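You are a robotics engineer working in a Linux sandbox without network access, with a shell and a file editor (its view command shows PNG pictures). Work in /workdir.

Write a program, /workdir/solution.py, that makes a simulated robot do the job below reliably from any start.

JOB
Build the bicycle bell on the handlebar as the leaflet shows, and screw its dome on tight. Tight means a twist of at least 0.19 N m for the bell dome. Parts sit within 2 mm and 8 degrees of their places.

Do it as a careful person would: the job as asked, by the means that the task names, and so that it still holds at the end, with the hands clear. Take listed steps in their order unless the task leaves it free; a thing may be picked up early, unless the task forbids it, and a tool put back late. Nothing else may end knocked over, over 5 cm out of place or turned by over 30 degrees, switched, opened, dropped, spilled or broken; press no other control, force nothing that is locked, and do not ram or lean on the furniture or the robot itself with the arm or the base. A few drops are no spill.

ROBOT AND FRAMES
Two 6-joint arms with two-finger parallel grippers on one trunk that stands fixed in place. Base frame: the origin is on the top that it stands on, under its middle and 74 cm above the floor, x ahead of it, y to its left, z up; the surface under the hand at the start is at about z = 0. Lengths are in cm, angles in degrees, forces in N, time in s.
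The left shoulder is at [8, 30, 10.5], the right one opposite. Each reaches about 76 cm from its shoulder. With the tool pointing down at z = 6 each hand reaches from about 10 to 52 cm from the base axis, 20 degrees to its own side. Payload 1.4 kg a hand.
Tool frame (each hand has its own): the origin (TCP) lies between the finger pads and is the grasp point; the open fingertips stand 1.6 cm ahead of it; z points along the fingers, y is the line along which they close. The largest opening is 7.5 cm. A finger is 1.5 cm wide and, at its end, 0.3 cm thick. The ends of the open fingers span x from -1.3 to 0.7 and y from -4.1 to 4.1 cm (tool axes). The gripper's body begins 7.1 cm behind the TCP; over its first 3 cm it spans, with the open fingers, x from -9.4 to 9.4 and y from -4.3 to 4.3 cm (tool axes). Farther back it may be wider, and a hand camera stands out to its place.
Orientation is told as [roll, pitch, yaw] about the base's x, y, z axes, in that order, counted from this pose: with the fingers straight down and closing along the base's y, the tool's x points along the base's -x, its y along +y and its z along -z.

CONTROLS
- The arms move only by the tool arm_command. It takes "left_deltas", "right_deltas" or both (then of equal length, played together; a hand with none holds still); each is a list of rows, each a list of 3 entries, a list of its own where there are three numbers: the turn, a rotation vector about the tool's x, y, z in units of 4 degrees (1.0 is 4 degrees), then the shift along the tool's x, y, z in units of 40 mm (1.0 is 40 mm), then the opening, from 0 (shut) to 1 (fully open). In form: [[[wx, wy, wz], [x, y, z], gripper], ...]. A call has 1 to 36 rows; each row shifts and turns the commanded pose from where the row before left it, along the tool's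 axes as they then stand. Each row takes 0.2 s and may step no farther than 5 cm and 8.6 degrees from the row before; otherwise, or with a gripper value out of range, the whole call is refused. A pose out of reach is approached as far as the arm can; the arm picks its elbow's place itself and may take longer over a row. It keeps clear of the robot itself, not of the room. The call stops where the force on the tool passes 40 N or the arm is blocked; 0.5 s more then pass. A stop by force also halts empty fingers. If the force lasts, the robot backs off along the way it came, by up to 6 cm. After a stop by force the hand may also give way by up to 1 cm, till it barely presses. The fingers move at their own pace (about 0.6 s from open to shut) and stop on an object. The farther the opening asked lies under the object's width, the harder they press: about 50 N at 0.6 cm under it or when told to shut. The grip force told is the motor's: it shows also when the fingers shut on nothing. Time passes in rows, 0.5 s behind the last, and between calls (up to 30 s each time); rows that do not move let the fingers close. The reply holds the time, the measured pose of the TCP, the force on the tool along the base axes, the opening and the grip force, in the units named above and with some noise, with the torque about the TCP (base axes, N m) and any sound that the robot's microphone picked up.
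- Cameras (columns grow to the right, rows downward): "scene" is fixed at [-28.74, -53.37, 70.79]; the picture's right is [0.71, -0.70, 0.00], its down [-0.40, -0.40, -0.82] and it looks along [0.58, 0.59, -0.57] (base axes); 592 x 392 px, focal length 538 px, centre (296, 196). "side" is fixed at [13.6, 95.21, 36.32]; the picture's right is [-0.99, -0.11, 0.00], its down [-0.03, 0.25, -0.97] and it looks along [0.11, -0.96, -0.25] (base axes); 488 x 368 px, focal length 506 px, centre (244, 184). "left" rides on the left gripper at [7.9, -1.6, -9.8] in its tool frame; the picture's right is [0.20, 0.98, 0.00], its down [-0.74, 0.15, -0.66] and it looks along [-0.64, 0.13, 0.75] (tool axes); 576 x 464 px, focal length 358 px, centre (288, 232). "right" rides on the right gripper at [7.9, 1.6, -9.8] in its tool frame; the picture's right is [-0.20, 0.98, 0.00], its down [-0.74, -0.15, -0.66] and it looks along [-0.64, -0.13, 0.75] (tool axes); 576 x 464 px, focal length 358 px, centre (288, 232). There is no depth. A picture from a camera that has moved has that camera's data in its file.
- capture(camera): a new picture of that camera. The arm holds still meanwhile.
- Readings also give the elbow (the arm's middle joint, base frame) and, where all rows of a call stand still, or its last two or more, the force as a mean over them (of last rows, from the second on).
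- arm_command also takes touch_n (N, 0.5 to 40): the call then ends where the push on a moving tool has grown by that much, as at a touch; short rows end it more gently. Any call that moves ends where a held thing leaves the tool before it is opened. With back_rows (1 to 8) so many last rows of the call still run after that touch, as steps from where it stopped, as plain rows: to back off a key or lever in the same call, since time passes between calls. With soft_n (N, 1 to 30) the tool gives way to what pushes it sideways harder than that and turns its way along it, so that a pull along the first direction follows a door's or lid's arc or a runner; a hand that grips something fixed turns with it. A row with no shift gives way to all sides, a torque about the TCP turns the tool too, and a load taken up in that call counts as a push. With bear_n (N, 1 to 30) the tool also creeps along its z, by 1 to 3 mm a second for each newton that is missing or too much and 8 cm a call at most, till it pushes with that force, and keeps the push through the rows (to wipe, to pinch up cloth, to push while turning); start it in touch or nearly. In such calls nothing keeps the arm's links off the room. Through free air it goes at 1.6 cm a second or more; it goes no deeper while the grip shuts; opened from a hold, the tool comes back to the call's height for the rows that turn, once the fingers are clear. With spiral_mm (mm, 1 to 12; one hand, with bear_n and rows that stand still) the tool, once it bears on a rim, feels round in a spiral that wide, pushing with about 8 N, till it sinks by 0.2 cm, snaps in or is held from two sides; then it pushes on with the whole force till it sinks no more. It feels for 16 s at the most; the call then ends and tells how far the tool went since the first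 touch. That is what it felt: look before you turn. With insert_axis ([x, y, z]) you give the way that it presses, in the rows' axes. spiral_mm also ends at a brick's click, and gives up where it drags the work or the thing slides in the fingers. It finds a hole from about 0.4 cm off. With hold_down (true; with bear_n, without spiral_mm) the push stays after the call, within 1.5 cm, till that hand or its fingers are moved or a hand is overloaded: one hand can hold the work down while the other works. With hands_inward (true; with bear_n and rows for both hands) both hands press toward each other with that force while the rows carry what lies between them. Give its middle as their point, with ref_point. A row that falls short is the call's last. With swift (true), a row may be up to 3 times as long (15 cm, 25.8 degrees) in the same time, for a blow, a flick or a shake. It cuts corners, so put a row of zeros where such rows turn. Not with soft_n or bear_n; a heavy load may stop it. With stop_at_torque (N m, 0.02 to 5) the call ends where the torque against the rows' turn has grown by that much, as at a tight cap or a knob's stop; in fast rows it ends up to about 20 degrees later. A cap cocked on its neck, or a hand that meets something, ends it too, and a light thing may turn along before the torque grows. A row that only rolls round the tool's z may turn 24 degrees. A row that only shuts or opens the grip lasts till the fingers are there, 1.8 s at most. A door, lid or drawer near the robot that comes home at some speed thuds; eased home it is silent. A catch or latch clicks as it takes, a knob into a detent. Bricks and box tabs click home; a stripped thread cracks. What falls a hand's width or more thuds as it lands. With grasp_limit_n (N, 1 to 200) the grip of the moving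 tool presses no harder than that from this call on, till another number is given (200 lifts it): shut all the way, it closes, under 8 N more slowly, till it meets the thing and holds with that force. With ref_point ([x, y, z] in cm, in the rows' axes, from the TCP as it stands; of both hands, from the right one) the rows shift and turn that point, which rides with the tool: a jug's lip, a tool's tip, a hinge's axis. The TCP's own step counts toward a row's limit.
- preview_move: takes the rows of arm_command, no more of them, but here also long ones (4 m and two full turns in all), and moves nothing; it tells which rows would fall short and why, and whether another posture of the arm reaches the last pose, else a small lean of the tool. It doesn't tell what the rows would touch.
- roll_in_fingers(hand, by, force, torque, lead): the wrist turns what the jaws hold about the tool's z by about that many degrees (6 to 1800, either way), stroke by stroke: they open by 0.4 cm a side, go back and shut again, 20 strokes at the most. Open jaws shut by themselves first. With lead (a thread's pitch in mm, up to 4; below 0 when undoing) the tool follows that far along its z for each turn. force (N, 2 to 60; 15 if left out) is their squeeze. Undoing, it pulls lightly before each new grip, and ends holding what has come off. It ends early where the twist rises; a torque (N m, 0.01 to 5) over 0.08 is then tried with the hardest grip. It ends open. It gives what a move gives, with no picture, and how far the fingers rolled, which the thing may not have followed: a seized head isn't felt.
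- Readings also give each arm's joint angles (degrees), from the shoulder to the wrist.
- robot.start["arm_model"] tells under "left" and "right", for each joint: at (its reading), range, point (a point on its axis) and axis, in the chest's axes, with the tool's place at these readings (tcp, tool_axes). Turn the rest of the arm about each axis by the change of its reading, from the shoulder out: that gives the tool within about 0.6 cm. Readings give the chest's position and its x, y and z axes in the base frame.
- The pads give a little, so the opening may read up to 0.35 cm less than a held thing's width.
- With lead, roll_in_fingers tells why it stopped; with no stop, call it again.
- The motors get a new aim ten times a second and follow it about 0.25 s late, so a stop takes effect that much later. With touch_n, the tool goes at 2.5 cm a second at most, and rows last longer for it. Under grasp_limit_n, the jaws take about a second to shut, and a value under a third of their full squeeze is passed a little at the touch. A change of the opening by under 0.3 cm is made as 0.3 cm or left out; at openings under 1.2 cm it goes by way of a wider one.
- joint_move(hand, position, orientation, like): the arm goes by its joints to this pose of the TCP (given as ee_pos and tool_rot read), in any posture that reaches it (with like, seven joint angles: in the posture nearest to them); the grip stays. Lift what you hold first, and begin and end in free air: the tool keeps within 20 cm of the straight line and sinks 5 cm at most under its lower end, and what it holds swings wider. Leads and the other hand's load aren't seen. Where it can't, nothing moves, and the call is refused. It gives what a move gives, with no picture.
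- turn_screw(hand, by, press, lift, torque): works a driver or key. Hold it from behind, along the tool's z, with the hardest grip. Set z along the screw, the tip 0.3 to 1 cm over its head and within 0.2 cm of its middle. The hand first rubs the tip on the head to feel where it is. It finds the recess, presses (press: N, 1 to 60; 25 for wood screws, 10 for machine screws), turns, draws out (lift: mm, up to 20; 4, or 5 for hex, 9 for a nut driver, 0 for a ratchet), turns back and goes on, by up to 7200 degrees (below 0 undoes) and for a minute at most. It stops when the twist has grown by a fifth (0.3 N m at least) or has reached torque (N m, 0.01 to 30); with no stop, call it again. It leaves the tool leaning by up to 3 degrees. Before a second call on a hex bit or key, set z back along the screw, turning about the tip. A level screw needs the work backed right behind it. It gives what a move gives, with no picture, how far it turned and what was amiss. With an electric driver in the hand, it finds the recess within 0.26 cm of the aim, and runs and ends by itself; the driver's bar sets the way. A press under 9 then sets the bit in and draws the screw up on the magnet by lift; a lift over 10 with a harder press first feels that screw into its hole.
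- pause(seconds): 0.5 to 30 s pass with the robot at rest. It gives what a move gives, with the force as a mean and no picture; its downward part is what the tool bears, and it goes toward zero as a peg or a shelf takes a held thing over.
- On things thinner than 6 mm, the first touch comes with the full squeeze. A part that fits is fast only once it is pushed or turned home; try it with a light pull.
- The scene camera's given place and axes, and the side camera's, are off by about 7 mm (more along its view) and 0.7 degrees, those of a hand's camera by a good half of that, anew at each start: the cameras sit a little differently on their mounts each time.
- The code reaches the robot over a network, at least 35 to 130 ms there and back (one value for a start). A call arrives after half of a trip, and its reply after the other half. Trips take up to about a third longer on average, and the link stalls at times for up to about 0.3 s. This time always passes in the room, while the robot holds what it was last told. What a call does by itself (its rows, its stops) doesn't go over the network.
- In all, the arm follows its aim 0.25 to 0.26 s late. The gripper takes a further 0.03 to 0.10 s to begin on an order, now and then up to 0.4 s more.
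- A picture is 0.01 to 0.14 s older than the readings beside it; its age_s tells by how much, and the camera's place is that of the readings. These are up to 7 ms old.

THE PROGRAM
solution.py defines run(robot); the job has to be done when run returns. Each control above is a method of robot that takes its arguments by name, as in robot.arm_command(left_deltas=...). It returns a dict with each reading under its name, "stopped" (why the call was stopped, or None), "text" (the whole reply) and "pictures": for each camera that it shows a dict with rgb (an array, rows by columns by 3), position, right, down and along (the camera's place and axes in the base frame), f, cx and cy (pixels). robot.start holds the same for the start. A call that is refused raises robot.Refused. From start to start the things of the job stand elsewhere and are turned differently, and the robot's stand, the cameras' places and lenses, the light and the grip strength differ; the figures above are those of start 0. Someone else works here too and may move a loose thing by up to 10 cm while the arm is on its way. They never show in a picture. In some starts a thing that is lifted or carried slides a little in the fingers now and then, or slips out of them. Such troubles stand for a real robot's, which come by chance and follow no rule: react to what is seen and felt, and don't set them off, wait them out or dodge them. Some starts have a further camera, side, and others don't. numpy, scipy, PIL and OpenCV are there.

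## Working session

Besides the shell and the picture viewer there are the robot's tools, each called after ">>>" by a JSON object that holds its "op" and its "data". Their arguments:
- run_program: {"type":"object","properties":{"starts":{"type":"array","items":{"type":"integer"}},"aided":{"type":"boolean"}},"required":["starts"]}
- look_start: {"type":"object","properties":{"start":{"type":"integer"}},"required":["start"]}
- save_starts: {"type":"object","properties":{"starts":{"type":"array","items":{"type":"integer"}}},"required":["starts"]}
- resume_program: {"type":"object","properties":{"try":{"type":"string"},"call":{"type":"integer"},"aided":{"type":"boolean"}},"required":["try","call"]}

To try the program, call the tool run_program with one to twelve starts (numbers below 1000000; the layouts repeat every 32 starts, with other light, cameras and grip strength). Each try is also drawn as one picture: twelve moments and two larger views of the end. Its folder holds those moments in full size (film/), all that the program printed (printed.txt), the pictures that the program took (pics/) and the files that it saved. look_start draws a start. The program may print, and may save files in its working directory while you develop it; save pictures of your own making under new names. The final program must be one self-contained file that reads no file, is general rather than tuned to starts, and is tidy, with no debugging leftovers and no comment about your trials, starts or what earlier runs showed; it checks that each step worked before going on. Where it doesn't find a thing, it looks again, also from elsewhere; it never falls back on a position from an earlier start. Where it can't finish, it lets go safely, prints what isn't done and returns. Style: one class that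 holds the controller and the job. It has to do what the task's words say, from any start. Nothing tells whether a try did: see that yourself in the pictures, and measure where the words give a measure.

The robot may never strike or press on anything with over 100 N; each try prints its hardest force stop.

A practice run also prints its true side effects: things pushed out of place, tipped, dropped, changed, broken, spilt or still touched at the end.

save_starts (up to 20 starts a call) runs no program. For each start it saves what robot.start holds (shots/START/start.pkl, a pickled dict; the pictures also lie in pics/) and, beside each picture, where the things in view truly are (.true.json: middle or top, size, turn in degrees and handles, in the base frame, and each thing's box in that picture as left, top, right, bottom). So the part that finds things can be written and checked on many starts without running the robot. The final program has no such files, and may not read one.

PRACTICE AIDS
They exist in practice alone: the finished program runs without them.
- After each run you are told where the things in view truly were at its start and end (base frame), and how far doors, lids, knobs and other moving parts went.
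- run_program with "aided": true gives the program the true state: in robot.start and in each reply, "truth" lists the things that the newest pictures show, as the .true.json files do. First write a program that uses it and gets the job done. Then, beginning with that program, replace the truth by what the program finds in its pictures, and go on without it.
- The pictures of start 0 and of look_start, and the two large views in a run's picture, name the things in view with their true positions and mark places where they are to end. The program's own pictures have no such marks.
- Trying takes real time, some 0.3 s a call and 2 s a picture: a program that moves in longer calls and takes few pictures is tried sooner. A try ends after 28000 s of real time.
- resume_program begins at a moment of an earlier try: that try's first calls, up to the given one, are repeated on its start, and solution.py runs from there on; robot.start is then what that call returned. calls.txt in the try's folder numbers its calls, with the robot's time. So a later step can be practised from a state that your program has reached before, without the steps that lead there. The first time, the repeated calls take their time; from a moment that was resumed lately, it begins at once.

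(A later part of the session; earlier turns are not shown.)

```bash
cd /workdir; ls dev runs | head -100; wc -l dev/p*.py
```

```text
dev:
__pycache__
a1.pkl
a1.py
base.pkl
base.py
base2.pkl
big0.pkl
big1.pkl
build.py
cal
calls.py
data.py
e_dome.py
e_survey.py
e_touch.py
ed.py
f2.py
f3.py
fitshapes.py
geo.py
kin.py
lib.py
logged.py
m_base.py
m_base2.py
m_dome.py
m_fing.py
m_fing2.py
m_parts.py
m_scene.py
m_scene2.py
matches.pkl
mont.py
mounts.pkl
o.txt
o0.txt
o1.txt
p1_geometry.py
p2_shapes.py
p3_vision.py
p4_arm.py
p5_job.py
par.sh
scene.pkl
scene2.pkl
sfm.py
shape.py
t1.py
t10.py
t11.py
t12.py
t2.py
t3.py
t4.py
t5.py
t5b.py
t6.py
t7.py
t8.py
t9.py
truth.py
v1.py
v2.py
v3.py
v4.py
v8.py
w1.py
w2.py
w3.py
w4.py
w5.py
walk34.pkl
walk43.pkl
walk59.pkl

runs:
002_start1
004_start0
005_start0
006_start0
007_start0
008_start15
008_start16
008_start20
008_start23
008_start29
008_start7
008_start9
009_start0
010_start0
010_start13
011_start32
011_start33
011_start34
011_start35
011_start36
011_start37
011_start38
011_start39
  138 dev/p1_geometry.py
  112 dev/p2_shapes.py
  225 dev/p3_vision.py
  127 dev/p4_arm.py
  548 dev/p5_job.py
 1150 total
```

```bash
cd /workdir/dev; cat p1_geometry.py p2_shapes.py
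```

```text
"""Builds the bicycle bell: lever, gear, bridge and striker go on their pins, then the dome is screwed on.

Lengths are in cm, angles in degrees, poses are 4x4 matrices in the base frame unless told otherwise.
Things are found and measured by fitting the edges of simple solid models to the hand cameras' pictures.
"""
from itertools import product
from types import SimpleNamespace as NS

import cv2
import numpy as np
from numpy.linalg import inv, norm
from scipy.optimize import least_squares
from scipy.spatial.transform import Rotation

# ---------------------------------------------------------------------------------------------- poses

X, Y, Z = np.eye(3)


def unit(v):
    return v / np.maximum(norm(v, axis=-1, keepdims=True), 1e-12)


def pose(turn=(0, 0, 0), shift=(0, 0, 0)):
    """The pose with this rotation vector and shift; both may be stacked."""
    turn, shift = np.broadcast_arrays(np.array(turn, float), np.array(shift, float))
    T = np.zeros(turn.shape[:-1] + (4, 4))
    T[..., :3, :3] = Rotation.from_rotvec(turn.reshape(-1, 3), degrees=True).as_matrix().reshape(turn.shape + (3,))
    T[..., :3, 3] = shift
    T[..., 3, 3] = 1
    return T


def twist(T):
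    """The rotation vector and the shift of a pose, as six numbers."""
    turn = Rotation.from_matrix(T[..., :3, :3].reshape(-1, 3, 3)).as_rotvec(degrees=True)
    return np.concatenate([turn.reshape(T.shape[:-2] + (3,)), T[..., :3, 3]], -1)


def nudged(T, step):
    """T turned about its own origin and shifted, both along the outer axes."""
    out = pose(step[..., :3]) @ T
    out[..., :3, 3] = T[..., :3, 3] + step[..., 3:]
    return out


def gap(goal, T):
    """The step that nudges T to the goal."""
    return np.concatenate([twist(goal @ inv(T))[..., :3], goal[..., :3, 3] - T[..., :3, 3]], -1)


def shifted(T, shift):
    return pose(shift=shift) @ T


def carry(T, points):
    points = np.asarray(points, float)
    moved = points @ np.swapaxes(T[..., :3, :3], -1, -2)
    return moved + (T[..., None, :3, 3] if points.ndim > 1 else T[..., :3, 3])


def angle(a, b):
    return np.degrees(np.arccos(np.clip((unit(a) * unit(b)).sum(-1), -1, 1)))


def heading(v):
    return np.degrees(np.arctan2(v[..., 1], v[..., 0]))


def wrap(degrees):
    return (degrees + 180) % 360 - 180


# --------------------------------------------------------------------------------------------- shapes

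def arc(radius, start=0, end=360, count=20, at=(0, 0)):
    a = np.radians(np.linspace(start, end, count, endpoint=end - start < 360))
    return np.c_[np.cos(a), np.sin(a)] * radius + at


def oblong(x, y, corner=0., at=(0, 0)):
    """A rectangle of these half sizes with rounded corners."""
    return np.concatenate([arc(max(corner, 1e-3), 90 * i, 90 * i + 90, 5 if corner > .2 else 2,
                               (sx * (x - corner + 1e-3), sy * (y - corner + 1e-3)))
                           for i, (sx, sy) in enumerate([(1, 1), (-1, 1), (-1, -1), (1, -1)])]) + at


def loft(layers, paint, T=np.eye(4), kind='solid', trust=1., step=.07):
    """A body through outlines at rising heights, with points strewn along its edges.

    A 'solid' is convex, hides what is behind it and is in the way; a 'hole', a 'trim' and a 'mirror' only show edges.
    """
    V = carry(T, [np.c_[outline, np.full(len(outline), z)] for outline, z in layers])
    W = np.roll(V, -1, 1)
    sides = unit(np.cross(W[1:] - V[:-1], V[1:] - W[:-1])) * (-1 if kind == 'hole' else 1)
    caps = np.array([-T[:3, 2], T[:3, 2]])
    faces = np.concatenate([np.broadcast_to(caps[0], V[:1].shape), sides, np.broadcast_to(caps[1], V[:1].shape)])

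    def flat(*arrays):
        return np.concatenate([a.reshape(-1, 3) for a in arrays])

    starts, spans = flat(V, V[:-1]), flat(W - V, V[1:] - V[:-1])
    counts = np.ceil(norm(spans, axis=1) / step - .1).astype(int)
    edge = np.repeat(np.arange(len(counts)), counts)
    share = np.concatenate([(np.arange(n) + .5) / n for n in counts if n])
    normals = flat(sides, caps)
    return NS(kind=kind, corners=flat(V), normals=normals, offsets=(normals * flat(V[:-1], V[[0, -1], 0])).sum(1),
              points=starts[edge] + spans[edge] * share[:, None], runs=spans[edge] / counts[edge, None],
              face_a=flat(faces[:-1], np.roll(sides, 1, 1))[edge], face_b=flat(faces[1:], sides)[edge],
              paint=np.full(len(edge), PAINTS.index(paint)), trust=np.full(len(edge), trust),
              hole=np.full(len(edge), kind == 'hole'), mirror=np.full(len(edge), kind == 'mirror'))


def prism(outline, low, high, paint, **options):
    return loft([(outline, low), (outline, high)], paint, **options)


def lathe(profile, paint, at=(0, 0), **options):
    return loft([(arc(r, count=36 if profile[0][0] > .9 else 16, at=at), z) for r, z in profile], paint, **options)


def disc(radius, low, high, paint, at=(0, 0), **options):
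    return lathe([(radius, low), (radius, high)], paint, at, **options)


def bore(radius, low, high, at=(0, 0)):
    return disc(radius, low, high, 'plain', at, kind='hole')


def shape(*bodies):
    whole = NS(solids=[b for b in bodies if b.kind == 'solid'])
    for key in ('corners', 'points', 'runs', 'face_a', 'face_b', 'paint', 'trust', 'hole', 'mirror'):
        setattr(whole, key, np.concatenate([getattr(b, key) for b in bodies]))
    whole.crease = (whole.face_a * whole.face_b).sum(1) < .6
    return whole


PAINTS = ['plain', 'red', 'blue', 'brass', 'wood', 'ivory', 'bright']

TABLE_TO_FLOOR = 7.3  # height of the bell base's floor over the table
LEVER_PIN, GEAR_PIN, PIN_TOP, POST_TOP = np.array([-1.905, -.405]), np.array([0, 1.36]), 1.23, 2.7
PIN_LINE = heading(GEAR_PIN - LEVER_PIN)
STANDS = {'gear': (4, 3, 1.6), 'bridge': (3.5, 2.8, 2.)}  # where these parts are served, from the board's middle
DOME_RADIUS = 2.88
LEAFLET_LEAN = 28


def bell_shape():
    """The bell's base on its handlebar and bracket; the origin is the middle of its floor, y points to the bracket."""
    bracket, along_bar = pose(shift=[0, 8.55, 0]), pose([-90, 0, 0], [0, 0, -2.23])
    rim = np.r_[arc(2.81, -134, 166, 40), arc(2.69, 166, -134, 40)]
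    return shape(
        disc(2.81, -.1, 0, 'plain', trust=.5), prism(rim, 0, .33, 'plain', kind='trim', step=.15),
        *[lathe([(.18, 0), (.18, PIN_TOP - .07), (.11, PIN_TOP)], 'brass', at, trust=2.)
          for at in (LEVER_PIN, GEAR_PIN)],
        disc(.36, 0, .4, 'plain'), lathe([(.23, .4), (.23, POST_TOP - .08), (.15, POST_TOP)], 'plain', trust=2.),
        prism(oblong(3, 5), -TABLE_TO_FLOOR, -6.47, 'blue', T=bracket, trust=.3, step=.25),
        prism(oblong(1.74, 1.83), -6.47, -.64, 'blue', T=bracket, trust=.3, step=.25),
        *[disc(.42, -6.47, -6.45, 'plain', (x, y), T=bracket, kind='trim', step=.2)
          for x, y in product((-2.33, 2.33), (-4.13, 4.13))],
        *[disc(.35, -.64, -.62, 'plain', (x, 0), T=bracket, kind='trim', step=.2) for x in (-1.2, 1.2)],
        disc(1.11, -4, 12.47, 'plain', T=along_bar, trust=.5, step=.25),
        disc(1.55, -15.5, -4, 'plain', T=along_bar, trust=.05, step=.5))


def lever_shape():
    """The origin is the bottom of the hub's hole, x points to the thumb pad."""
    bend = pose([0, 0, -4])
    pad = [(oblong(.294 - cut, .838 - cut, .12 - cut, (2.617, 0)), z)
           for cut, z in ((.08, .03), (0, .11), (0, 1.28), (.08, 1.36))]
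    return shape(prism(np.array([(-2.13, -.505), (0, -.456), (0, .456), (-2.13, .505)]), 0, .2, 'red'),
                 prism(oblong(1.2, .35, at=(1.2, 0)), 0, .2, 'red', T=bend), loft(pad, 'red', T=bend),
                 disc(.446, 0, .77, 'red'), bore(.209, 0, .77))


def striker_shape():
    weights = [body for x in (-1.52, 1.52) for body in (disc(.625, 1.23, 1.35, 'brass', (x, 0), trust=2.),
                                                        disc(.29, 1.35, 1.44, 'plain', (x, 0)))]
    return shape(prism(oblong(1.985, .58, .58), .96, 1.16, 'plain'), disc(.39, 0, .96, 'plain'),
                 bore(.255, 0, 1.16), *weights)


def dome_shape():
    def profile(count):
        return [(DOME_RADIUS, 0), *(arc(1, 0, 81, count) ** .74 * [DOME_RADIUS, 1.7] + [0, .87])]

    return shape(lathe(profile(4), 'plain', trust=0., step=1), lathe(profile(22), 'plain', kind='mirror', step=.25),
                 disc(.46, 2.56, 2.6, 'plain', trust=2.))


def board_shape():
    stands = [disc(.55, 1.2, 1.6, 'plain', at, trust=0., step=1) for at in product((-3.7, 3.7), (-2.9, 2.9))]
    return shape(prism(oblong(7.5, 6.2), 0, 1.2, 'wood', step=.3), *stands)


def leaflet_shape():
    """Drawn a little too large; the origin is the middle of its front foot, x points away from the reader."""
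    top = oblong(1.5, 23.5, at=(26.5 * np.tan(np.radians(LEAFLET_LEAN)), 0))
    return shape(loft([(oblong(11, 23.5, at=(9.65, 0)), 0), (top, 27.5)], 'bright', step=9))


FINGER = np.array([(-7.1, -9.4, 2.4), (-5.8, -6.9, 2.2), (-4.2, -5.41, 1.77), (-2.9, -4.43, 1.3), (-1.6, -3.39, .81),
                   (-.6, -2.55, .56), (.2, -1.87, .48), (1, -1.09, .37), (1.6, -.44, .29)])  # z, far edge, thickness


def finger_shape(opening):
    """Both fingers and the palm in the tool frame."""
    bodies = [prism(oblong(4.5, 5, at=(-4.1, 0)), -10, -7.1, 'plain', trust=0., step=9)]
    for side in (1, -1):
        layers = []
        for z, far, thick in FINGER:
            near, pad = .564 + .013 * (1.6 - z), opening / 2 - .012 + .047 * (1.6 - z)
            outline = np.array([(far, pad), (near, pad), (near, pad + thick), (far, pad + min(thick, .45))])
            layers.append(((outline * [1, side])[::side], z))
        for pair in zip(layers, layers[1:]):
            body = loft(pair, 'plain', step=.12)
            body.trust *= (np.abs(unit(body.runs)[:, 2]) > .3) & (pair[0][1] > -4.5) | (body.points[:, 2] > 1.59)
            bodies.append(body)
    return shape(*bodies)


SHAPES = {
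    'bell': bell_shape(), 'board': board_shape(), 'leaflet': leaflet_shape(), 'lever': lever_shape(),
    'gear': shape(disc(.93, .5, .8, 'ivory'), disc(.39, 0, .5, 'plain', trust=.3), bore(.206, 0, .8)),
    'bridge': shape(prism(oblong(1.76, .46, .46), 0, .42, 'blue'), *[bore(.22, 0, .42, (x, 0)) for x in (-1.3, 1.3)]),
    'striker': striker_shape(), 'dome': dome_shape(),
}

# How a thing is spotted: the paint and the area of its patch, how far from the patch its anchor may be,
# the yaws that look different, the ways it may lie (roll and pitch), and how well its edges have to match.
UPRIGHT = (0, 0)
LOOKS = {
    'bell': NS(paint='blue', area=(12, 200), anchor=(0, 8.55, -4.3), span=3, yaws=360, rests=[UPRIGHT], match=.25),
    'board': NS(paint='wood', area=(50, 400), anchor=(0, 0, 1.2), span=4, yaws=180, rests=[UPRIGHT], match=.6),
    'lever': NS(paint='red', area=(1, 12), anchor=(.6, 0, .4), span=1, yaws=360,
                rests=[UPRIGHT, (90, -6), (-90, -2), (180, -12)], match=.5),
    'gear': NS(paint='ivory', area=(.6, 5), anchor=(0, 0, .7), span=.5, yaws=1,
               rests=[UPRIGHT, (180, 0)], match=.5),
    'bridge': NS(paint='blue', area=(.8, 7), anchor=(0, 0, .3), span=.7, yaws=180,
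                 rests=[UPRIGHT, (90, 0)], match=.6),
    'striker': NS(paint='brass', area=(.02, 3), anchor=(1.52, 0, 1.3), span=.8, yaws=360,
                  rests=[UPRIGHT, (79, 0), (180, 0)], match=.45),
    'dome': NS(paint='ivory', area=(2, 40), anchor=(0, 0, 2), span=1.6, yaws=1, rests=[UPRIGHT], match=.3),
}


def lying(name, rest, floor=0.):
    """A thing's pose when it lies in this way on a floor of this height."""
    T = pose(Y * rest[1]) @ pose(X * rest[0])
    return shifted(T, Z * (floor - carry(T, SHAPES[name].corners)[:, 2].min()))
```

```bash
cd /workdir/dev; cat p3_vision.py p4_arm.py
```

```text
# --------------------------------------------------------------------------------------------- vision

HORIZON_DIP = .1  # how far under the level a mirror shows the far edge of the table


def ramp(value, low, high):
    return np.clip((value - low) / (high - low), 0, 1)


def picture(shot, T=None):
    """A picture made ready for fitting: its tone, how much each pixel looks like each paint, and its camera."""
    rgb = shot['rgb'].astype(np.float32)
    r, g, b = np.moveaxis(cv2.GaussianBlur(rgb, (0, 0), .8), 2, 0)
    light = (r + g + b) / 3 + 10
    warm = ramp((r - b) / light, .14, .3)
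    red = ramp((r - np.maximum(g, b)) / light, .4, .75)
    yellow = (np.minimum(r, g) - b) / light
    brass = ramp(cv2.morphologyEx(yellow.clip(np.median(yellow)), cv2.MORPH_TOPHAT, np.ones((27, 27))), .08, .24)
    tints = [0 * r, red, ramp((b - np.maximum(r, g)) / light, .2, .42), brass,
             warm * (1 - red), (1 - warm) * ramp(np.minimum(r, b), 70, 120), ramp(np.minimum(r, b), 70, 120)]
    if T is None:
        T = pose(shift=shot['position'])
        T[:3, :3] = Rotation.from_matrix(np.transpose([shot['right'], shot['down'], shot['along']])).as_matrix()
    return NS(tone=cv2.GaussianBlur(np.sqrt(rgb + 4), (0, 0), .6), tints=np.array(tints), T=T, f=shot['f'],
              centre=np.array([shot['cx'], shot['cy']]) - .5, size=np.array(rgb.shape[1::-1]), screens=[])


def project(pic, points):
    seen = carry(inv(pic.T), points)
    return seen[..., :2] / np.maximum(seen[..., 2:], 1e-3) * pic.f + pic.centre


def framed(pic, pixels, border=3):
    return ((pixels > border) & (pixels < pic.size - 1 - border)).all(-1)


def cast(pic, pixel, height):
    """Where the ray through a pixel comes down to this height."""
    ray = pic.T[:3, :3] @ np.r_[(pixel - pic.centre) / pic.f, 1]
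    return pic.T[:3, 3] + ray * (height - pic.T[2, 3]) / min(ray[2], -1e-3)


def hidden(placed, eye, points, slack):
    """Which points lie behind or inside the placed shapes, these grown by the slack."""
    out = np.zeros(len(points), bool)
    for body, T in placed:
        back = inv(T)
        start, ends = carry(back, eye), carry(back, points)
        for solid in body.solids:
            a = solid.normals @ start - solid.offsets - slack
            b = ends @ solid.normals.T - solid.offsets - slack
            near = ~((a > 0) & (b > 0)).any(1)
            b = b[near]
            cross = a / np.where(a == b, 1e-9, a - b)
            out[near] |= np.where(a > 0, cross, 0).max(1) < np.where(b > 0, cross, 1).min(1)
    return out


def uncovered(pic):
    """Which pixels show something else than the camera's own hand."""
    pixels = np.mgrid[2:pic.size[1]:4, 2:pic.size[0]:4][::-1]
    far = carry(pic.T, 20 * np.c_[(pixels.reshape(2, -1).T - pic.centre) / pic.f, np.ones(pixels[0].size)])
    free = ~hidden(pic.screens, pic.T[:3, 3], far, .15).reshape(pixels.shape[1:])
    return cv2.resize(free.astype(np.uint8), tuple(pic.size), interpolation=cv2.INTER_NEAREST)


def edges(body, T, pic, screens=(), stride=1):
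    """The edge points of a shape that the picture should show, with their pixels and outward directions."""
    eye = carry(inv(T), pic.T[:3, 3])
    rays, faces = unit(eye - body.points), np.array([body.face_a, body.face_b])
    facing = (faces * rays).sum(2)
    front, skyward = facing > 0, 2 * facing * (faces @ T[2, :3]) > rays @ T[2, :3] - HORIZON_DIP
    outline = (front[0] != front[1]) & ~body.hole
    horizon = (skyward[0] != skyward[1]) & body.mirror & front.all(0)
    k = np.flatnonzero((outline | horizon | body.crease & front.any(0)) & (body.trust > 0))[::stride]
    k = k[~hidden([(body, np.eye(4))], eye, body.points[k], -.012)]
    points = carry(T, body.points[k])
    pixels = project(pic, points)
    run = project(pic, carry(T, body.points[k] + body.runs[k])) - pixels
    normals = unit(run[:, ::-1] * [1, -1])
    outward = project(pic, carry(T, body.points[k] + .01 * (body.face_a[k] + body.face_b[k]))) - pixels
    normals *= np.where((normals * outward).sum(1, keepdims=True) < 0, -1, 1)
    weight = np.minimum(norm(run, axis=1), 6) * body.trust[k] * np.where(outline | horizon | body.hole, 1, .4)[k]
    paint = np.where(horizon, PAINTS.index('ivory'), body.paint * outline)[k]
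    shown = framed(pic, pixels) & ~hidden([*pic.screens, *screens], pic.T[:3, 3], points, .06)
    return NS(points=points[shown], pixels=pixels[shown], normals=normals[shown], weight=weight[shown],
              paint=paint[shown], share=weight[shown].sum() / max(weight.sum(), 1e-9))


def tint_at(pic, paint, pixels):
    column, row = np.moveaxis(np.clip(np.rint(pixels).astype(int), 0, pic.size - 1), -1, 0)
    return pic.tints[paint, row, column]


def tone_at(pic, pixels):
    return cv2.remap(pic.tone, pixels.astype(np.float32), None, cv2.INTER_LINEAR, borderMode=cv2.BORDER_REPLICATE)


def probe(pic, edge, reach):
    """How far outward of each edge point the likeliest edge of the picture lies, and how clear it is."""
    steps = np.arange(-reach - .5, reach + .51, .25)
    line = edge.pixels[:, None] + steps[:, None] * edge.normals[:, None]
    aside = edge.normals[:, None, ::-1] * [.7, -.7]
    profile = (tone_at(pic, line - aside) + tone_at(pic, line) + tone_at(pic, line + aside)) / 3
    slope, steps, line = norm(profile[:, 4:] - profile[:, :-4], axis=2), steps[2:-2], line[:, 2:-2]
    peak = np.pad((slope[:, 1:-1] >= slope[:, 2:]) & (slope[:, 1:-1] > slope[:, :-2]), ((0, 0), (1, 1)))
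    across, paint = 2 * edge.normals[:, None], edge.paint[:, None]
    parting = tint_at(pic, paint, line - across) - tint_at(pic, paint, line + across)
    fitting = np.where(paint > 0, .25 + ramp(parting, 0, .5), 1)
    merit = peak * np.minimum(slope, 2) * fitting * np.exp(-.5 * (steps / (.7 * reach)) ** 2)
    i, j = np.arange(len(merit)), merit.argmax(1).clip(2, len(steps) - 3)
    before, top, after = slope[i, j - 2], slope[i, j], slope[i, j + 2]
    between = np.clip(.25 * (before - after) / np.minimum(before - 2 * top + after, -1e-6), -.25, .25)
    return steps[j] + between, np.minimum(top, 1) ** 2 * np.minimum(fitting[i, j], 1) * (merit.max(1) > .05)


def fit(body, T, pic, spread, reaches=(4, 3, 2, 1.5), screens=(), expected=None, axes=np.eye(3)):
    """The pose near T whose edges lie on the picture's.

    spread tells how far it may be turned and shifted from the expected pose, along the given axes.
    """
    expected, axes = T if expected is None else expected, np.kron(np.eye(2), axes)
    stiffness = axes / np.square(spread) @ axes.T
    for reach in reaches:
        edge = edges(body, T, pic, screens)
        if len(edge.points) < 12:
            return NS(T=T, match=0., share=0., sureness=0 * stiffness)
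        miss, clear = probe(pic, edge, reach)
        weight = edge.weight * clear / (1 + (miss / (.1 * reach ** 2 + .3)) ** 2) / max(reach, 2)
        seen = carry(inv(pic.T), edge.points)
        by_shift = (np.c_[edge.normals, -(edge.normals * seen[:, :2]).sum(1) / seen[:, 2]]
                    * pic.f / seen[:, 2:]) @ pic.T[:3, :3].T
        J = np.c_[np.radians(np.cross(edge.points - T[:3, 3], by_shift)), by_shift]
        sureness = J.T @ (J * weight[:, None])
        step = np.linalg.solve(sureness + stiffness, J.T @ (weight * miss) + stiffness @ gap(expected, T))
        T = nudged(T, step)
    found = np.average(clear * np.exp(-(miss - J @ step) ** 2), weights=edge.weight)
    painted = (edge.paint > 0) * edge.weight
    inside = (tint_at(pic, edge.paint, edge.pixels - 2 * edge.normals) @ painted + 1) / (painted.sum() + 1)
    return NS(T=T, match=found * np.sqrt(inside), share=edge.share, sureness=sureness)


def slide(body, T, pic, span, screens=(), width=2.5):
    """Slides a shape level across the picture, up to span pixels, to where its edges fall best."""
    edge = edges(body, T, pic, screens, stride=2 + len(body.points) // 1500)
    if len(edge.points) < 8:
        return 0., T
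    count = int(np.ceil(span / width))
    shifts = np.mgrid[-count:count + 1, -count:count + 1].reshape(2, -1).T * width
    inner, outer = (edge.pixels + shifts[:, None] + side * width * edge.normals for side in (-1, 1))
    contrast = np.minimum(norm(tone_at(pic, inner) - tone_at(pic, outer), axis=2) / 3, 1)
    parting = tint_at(pic, edge.paint, inner) - tint_at(pic, edge.paint, outer)
    scores = np.average(contrast + parting, axis=1, weights=edge.weight) * np.sqrt(edge.share)
    middle = edge.points.mean(0)
    return scores.max(), shifted(T, cast(pic, project(pic, middle) + shifts[scores.argmax()], middle[2]) - middle)


WIDE, NARROW = (9, 7, 6, 5, 4, 3, 2, 1.5), (4, 3, 2, 1.5, 1.5)


def blobs(pic, name):
    """The patches that may belong to a thing, largest first."""
    look = LOOKS[name]
    mask = (pic.tints[PAINTS.index(look.paint)] > .5) * uncovered(pic)
    _, _, stats, middles = cv2.connectedComponentsWithStats(mask)
    found = []
    for count, pixel in zip(stats[1:, 4], middles[1:]):
        spot = cast(pic, pixel, 1.2)
        scale = pic.f / norm(spot - pic.T[:3, 3])
        if look.area[0] < count / scale ** 2 < look.area[1] and scale > 7 and norm(spot) < 70:
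            found.append(NS(pixel=pixel, spot=spot, scale=scale, area=count / scale ** 2))
    return sorted(found, key=lambda blob: -blob.area)


def search(name, pic, blob, rest, floor, spread, screens=()):
    """Tries a thing at a patch in every yaw, lying in this way on a floor of this height."""
    body, look = SHAPES[name], LOOKS[name]
    poses = pose(np.outer(range(0, look.yaws if rest == UPRIGHT else 360, 12), Z)) @ lying(name, rest, floor)
    spot, large = cast(pic, blob.pixel, carry(poses[0], look.anchor)[2]), look.span > 2
    tries = sorted((slide(body, shifted(T, spot - carry(T, look.anchor)), pic, look.span * blob.scale, screens,
                          6 if large else 2) for T in poses), key=lambda tried: -tried[0])
    reaches = (18, 13) + WIDE if large else WIDE[3:]
    return max((fit(body, T, pic, spread, reaches, screens) for _, T in tries[:3]), key=lambda found: found.match)


def measure(body, pic, expected, tight, loose, screens=(), axes=np.eye(3)):
    """The pose of a thing near the expected one: within the tight spread, unless the loose one fits clearly better."""
    starts = [(expected, NARROW), (expected, WIDE), (slide(body, expected, pic, 15, screens)[1], WIDE[2:])]
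    near, free = (max((fit(body, T, pic, spread, reaches, screens, expected, axes) for T, reaches in starts),
                      key=lambda found: found.match) for spread in (tight, loose))
    near.note = free.note = np.r_[near.match, free.match, gap(free.T, near.T)]  # dbg
    return free if free.match > 1.12 * near.match else near


def camera_on_tool(pic):
    """Corrects the told place of a hand's camera by where its own fingers show in a picture."""
    view = NS(**vars(pic))
    view.T, view.screens = DOWN @ inv(pic.tool) @ pic.T, []
    starts = [slide(pic.fingers, shifted(DOWN, Z * depth), view, 24)[1] for depth in (-.4, 0, .4)]
    best = max((fit(pic.fingers, T, view, [.3, .3, .3, .5, .5, .5], WIDE) for T in starts), key=lambda f: f.match)
    return inv(best.T) @ view.T, best.match


def find_leaflet(pics, bell):
    """The leaflet's pose behind the handlebar, from where its printed face and its bright foot stand out."""
    lean = np.array([np.sin(np.radians(LEAFLET_LEAN)), 0, np.cos(np.radians(LEAFLET_LEAN))])
    foot, rises = np.outer(np.linspace(-19, 19, 8), Y), np.outer(np.linspace(3, 27, 5), lean)
    face = np.r_[rises - 18 * Y, rises - 6 * Y, rises + 6 * Y, rises + 18 * Y]
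    beside = np.r_[rises - 24 * Y, rises + 24 * Y]
    grid = np.mgrid[-30:31:2, 5:36, -20:51:2].reshape(3, -1).T
    poses = bell @ pose(np.outer(grid[:, 0], Z), np.c_[grid[:, 1:], np.full(len(grid), -TABLE_TO_FLOOR)])
    scores = np.zeros(len(poses))
    for pic in pics:
        bright, brush = pic.tints[PAINTS.index('bright')], np.ones((5, 5))
        lines = cv2.morphologyEx(pic.tone.mean(2), cv2.MORPH_BLACKHAT, brush) * cv2.dilate(bright, brush)
        printed, free = ramp(cv2.blur(lines, (31, 31)), .03, .12), uncovered(pic)
        for image, points, weight in ((bright, foot + 1.3 * lean, 2), (bright, foot - 1.5 * X, -2),
                                      (printed, face, 1), (printed, beside, -1)):
            pixels = project(pic, carry(poses, points))
            column, row = np.moveaxis(np.clip(pixels, 0, pic.size - 1).astype(int), -1, 0)
            votes = (image - .4 * (weight > 0)) * free
            scores += weight * (votes[row, column] * framed(pic, pixels)).sum(1)
    return poses[scores.argmax()]


# ----------------------------------------------------------------------------------------------- arms

HANDS = ('left', 'right')
JOINTS = [0, 1, 3, 4, 5, 6]  # the readings list a third joint that this arm doesn't have
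DOWN = pose([0, 180, 0])  # the tool pointing down, closing along y
TIP = 1.6  # from the TCP to the fingertips
WIDEST = 7.5


def read_tool(reading, hand):
    turn = Rotation.from_euler('xyz', reading[hand + '_tool_rot'], degrees=True).as_rotvec(degrees=True)
    return pose(turn, reading[hand + '_ee_pos']) @ DOWN


def arm_model(start, hand):
    told = start['arm_model'][hand]
    chest = pose(shift=start['chest position'])
    chest[:3, :3] = np.transpose(start['chest axes'])
    home = pose(Rotation.from_matrix(np.transpose(told['tool_axes'])).as_rotvec(degrees=True), told['tcp'])
    points, lens = carry(chest, np.array(told['point'])[JOINTS]), picture(start['pictures'][hand])
    return NS(at=np.array(told['at'])[JOINTS], limits=np.array(told['range'])[JOINTS], home=chest @ home,
              points=points, axes=unit(np.array(told['axis'])[JOINTS] @ chest[:3, :3].T), foot=points[0] * [1, 1, 0],
              offsets=np.zeros(6), drift=np.eye(4), lens=lens,
              mount=inv(read_tool(start, hand)) @ lens.T, opening=WIDEST, held=None, parked=False)


def forward(arm, q):
    """The tool's pose at these joint angles, and how a degree of each joint nudges it."""
    T, axes, points = np.eye(4), [], []
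    for i, (axis, point) in enumerate(zip(arm.axes, arm.points)):
        T = T @ pose(shift=point) @ pose(np.multiply.outer(q[..., i] - arm.at[i], axis)) @ pose(shift=-point)
        axes.append(T[..., :3, :3] @ axis)
        points.append(carry(T, point))
    T, axes = T @ arm.home, np.stack(axes, -1)
    levers = T[..., :3, 3:] - np.stack(points, -1)
    return T, np.concatenate([axes, np.radians(np.cross(axes, levers, axis=-2))], -2)


def inverse(arm, T):
    """Joint angles for these tool poses, elbow up, and how many degrees the tightest joint has to spare."""
    q = np.tile(arm.at, T.shape[:-2] + (1,))
    bearing = heading(carry(T, [-4.4, 0, -12]) - arm.foot)
    q[..., 0] = bearing * arm.axes[0, 2]
    q[..., 5] = wrap(heading(T[..., :3, 1]) - 90 - bearing) * np.sign(arm.axes[5, 2])
    scale = np.array([.3, .3, .3, 1, 1, 1])
    for _ in range(12):
        reached, J = forward(arm, q)
        miss, J = gap(T, reached) * scale, J * scale[:, None]
        Jt = np.swapaxes(J, -1, -2)
        step = np.linalg.solve(Jt @ J + 1e-4 * np.eye(6), Jt @ miss[..., None])[..., 0]
        q = q + step / np.maximum(np.abs(step).max(-1, keepdims=True) / 30, 1)
    spare = np.minimum(q - arm.limits[:, 0], arm.limits[:, 1] - q).min(-1)
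    return q, np.where(norm(miss, axis=-1) < .02, spare, -90)


def between(a, b, step, turn=7.):
    """Poses on the straight way from a to b, without a."""
    way = gap(b, a)
    count = int(np.ceil(max(norm(way[3:]) / step, norm(way[:3]) / turn, 1e-6)))
    return nudged(a, np.outer(np.arange(1, count + 1) / count, way))


def hull_points(opening):
    """Points on the skin of the hand with its camera, in the tool frame."""
    fingers = []
    for z in np.r_[TIP:-2:-.3, -2:-7.2:-.85]:
        far, thick = (np.interp(z, FINGER[:, 0], column) for column in FINGER[:, 1:].T)
        pad = opening / 2 + .047 * (TIP - z)
        for share in np.linspace(0, 1, 3 + int(-far / .4) if z > -2 else 4):
            x, back = far + share * (.57 - far), pad + thick * share + min(thick, .45) * (1 - share)
            fingers += [(x, side * y, z) for side in (1, -1) for y in (pad, back)]
    body = [*product((-9.4, -6, -2.5, 1), (-4.6, 0, 4.6), (-7.1, -10)), *product((6.5, 9.4), (-3, 3), (-8.8, -12)),
            *[(x, y, z) for z in (-14, -19, -24) for x, y in arc(5, count=8, at=(-4.4, 0))]]
    return np.array(fingers + body)


def clearance(points, placed, enough=3., margin=0.):
    """How far each stack of points keeps from the placed shapes, beyond its margins; more than enough isn't told."""
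    least = np.full(points.shape[:-1], float(enough))
    for body, T in placed:
        local = carry(inv(T), points)
        for solid in body.solids:
            near = ((local > solid.corners.min(0) - enough) & (local < solid.corners.max(0) + enough)).all(-1)
            least[near] = np.minimum(least[near], (local[near] @ solid.normals.T - solid.offsets).max(-1))
    return (least - margin).min(-1)


# ---------------------------------------------------------------------------------------------- parts

def grasps(name, *kinds):
    """The ways to hold a part: the tool's poses in its frame, the widths, and whether it can be seated so.

    Each kind tells the width, the point that is pinched, how far the fingertips pass it, and the yaws and tilts.
    """
    found = []
    for kind, (width, point, depth, yaws, tilts) in enumerate(kinds):
        tools = np.array([pose(Z * yaw, point) @ pose(Y * tilt) @ DOWN @ pose(shift=[-.06, 0, depth - TIP])
                          for yaw, tilt in product(yaws, tilts)])
        free = clearance(carry(tools, hull_points(width + .3)), [(SHAPES[name], np.eye(4))]) > 0
        found += [(T, width, kind) for T in tools[free]]
    tools, widths, kind = map(np.array, zip(*found))
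    apart = norm(gap(tools[:, None], tools)[..., :3], axis=-1)
    return NS(tools=tools, widths=widths, seats=kind == 0,
              swap=np.where((kind[:, None] == kind) & (apart < 17), (apart / 10) ** 2, np.inf))


STEEP, ROUND = range(-16, 17, 4), range(-180, 180, 4)
ANY_YAW, BOTH_WAYS = range(0, 360, 15), (0, 180)

# The parts in the leaflet's order: the seat on the bell, the height at which the part meets its pin,
# the yaws that make no difference, and the grasps.
PARTS = {
    'lever': NS(seat=pose(Z * (PIN_LINE + 180), [*LEVER_PIN, 0]), entry=PIN_TOP, alike=(0,), grasps=grasps(
        'lever', (.89, (0, 0, .62), .24, ANY_YAW, STEEP[::2]),
        *[(.59, (2.61, y - .18, .85), .15, (86, 266), ROUND) for y in (-.6, 0, .6)])),
    'gear': NS(seat=pose(shift=[*GEAR_PIN, 0]), entry=PIN_TOP, alike=ANY_YAW, grasps=grasps(
        'gear', (1.86, (0, 0, .65), .35, (0,), STEEP), (1.86, (0, 0, .5), .15, (0,), ROUND))),
    'bridge': NS(seat=pose(Z * PIN_LINE, [*(LEVER_PIN + GEAR_PIN) / 2, .8]), entry=PIN_TOP, alike=BOTH_WAYS,
                 grasps=grasps('bridge', (3.52, (0, 0, .3), .2, (90,), STEEP), (3.52, (0, 0, .21), .15, (90,), ROUND))),
    'striker': NS(seat=pose(Z * 90, [0, 0, .4]), entry=POST_TOP, alike=BOTH_WAYS, grasps=grasps(
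        'striker', (4.29, (0, 0, 1.29), .4, (90,), STEEP), (4.29, (0, 0, 1.25), .25, (90,), ROUND),
        (1.16, (0, 0, 1.06), .3, (0,), STEEP), (.78, (0, 0, .3), .1, (90,), ROUND))),
    'dome': NS(seat=pose(shift=[0, 0, .4]), entry=1.2, alike=ANY_YAW, grasps=grasps(
        'dome', (2 * DOME_RADIUS, (0, 0, .9), .5, (0,), (0,)), (2 * DOME_RADIUS, (0, 0, .9), .5, (0,), STEEP))),
}
```

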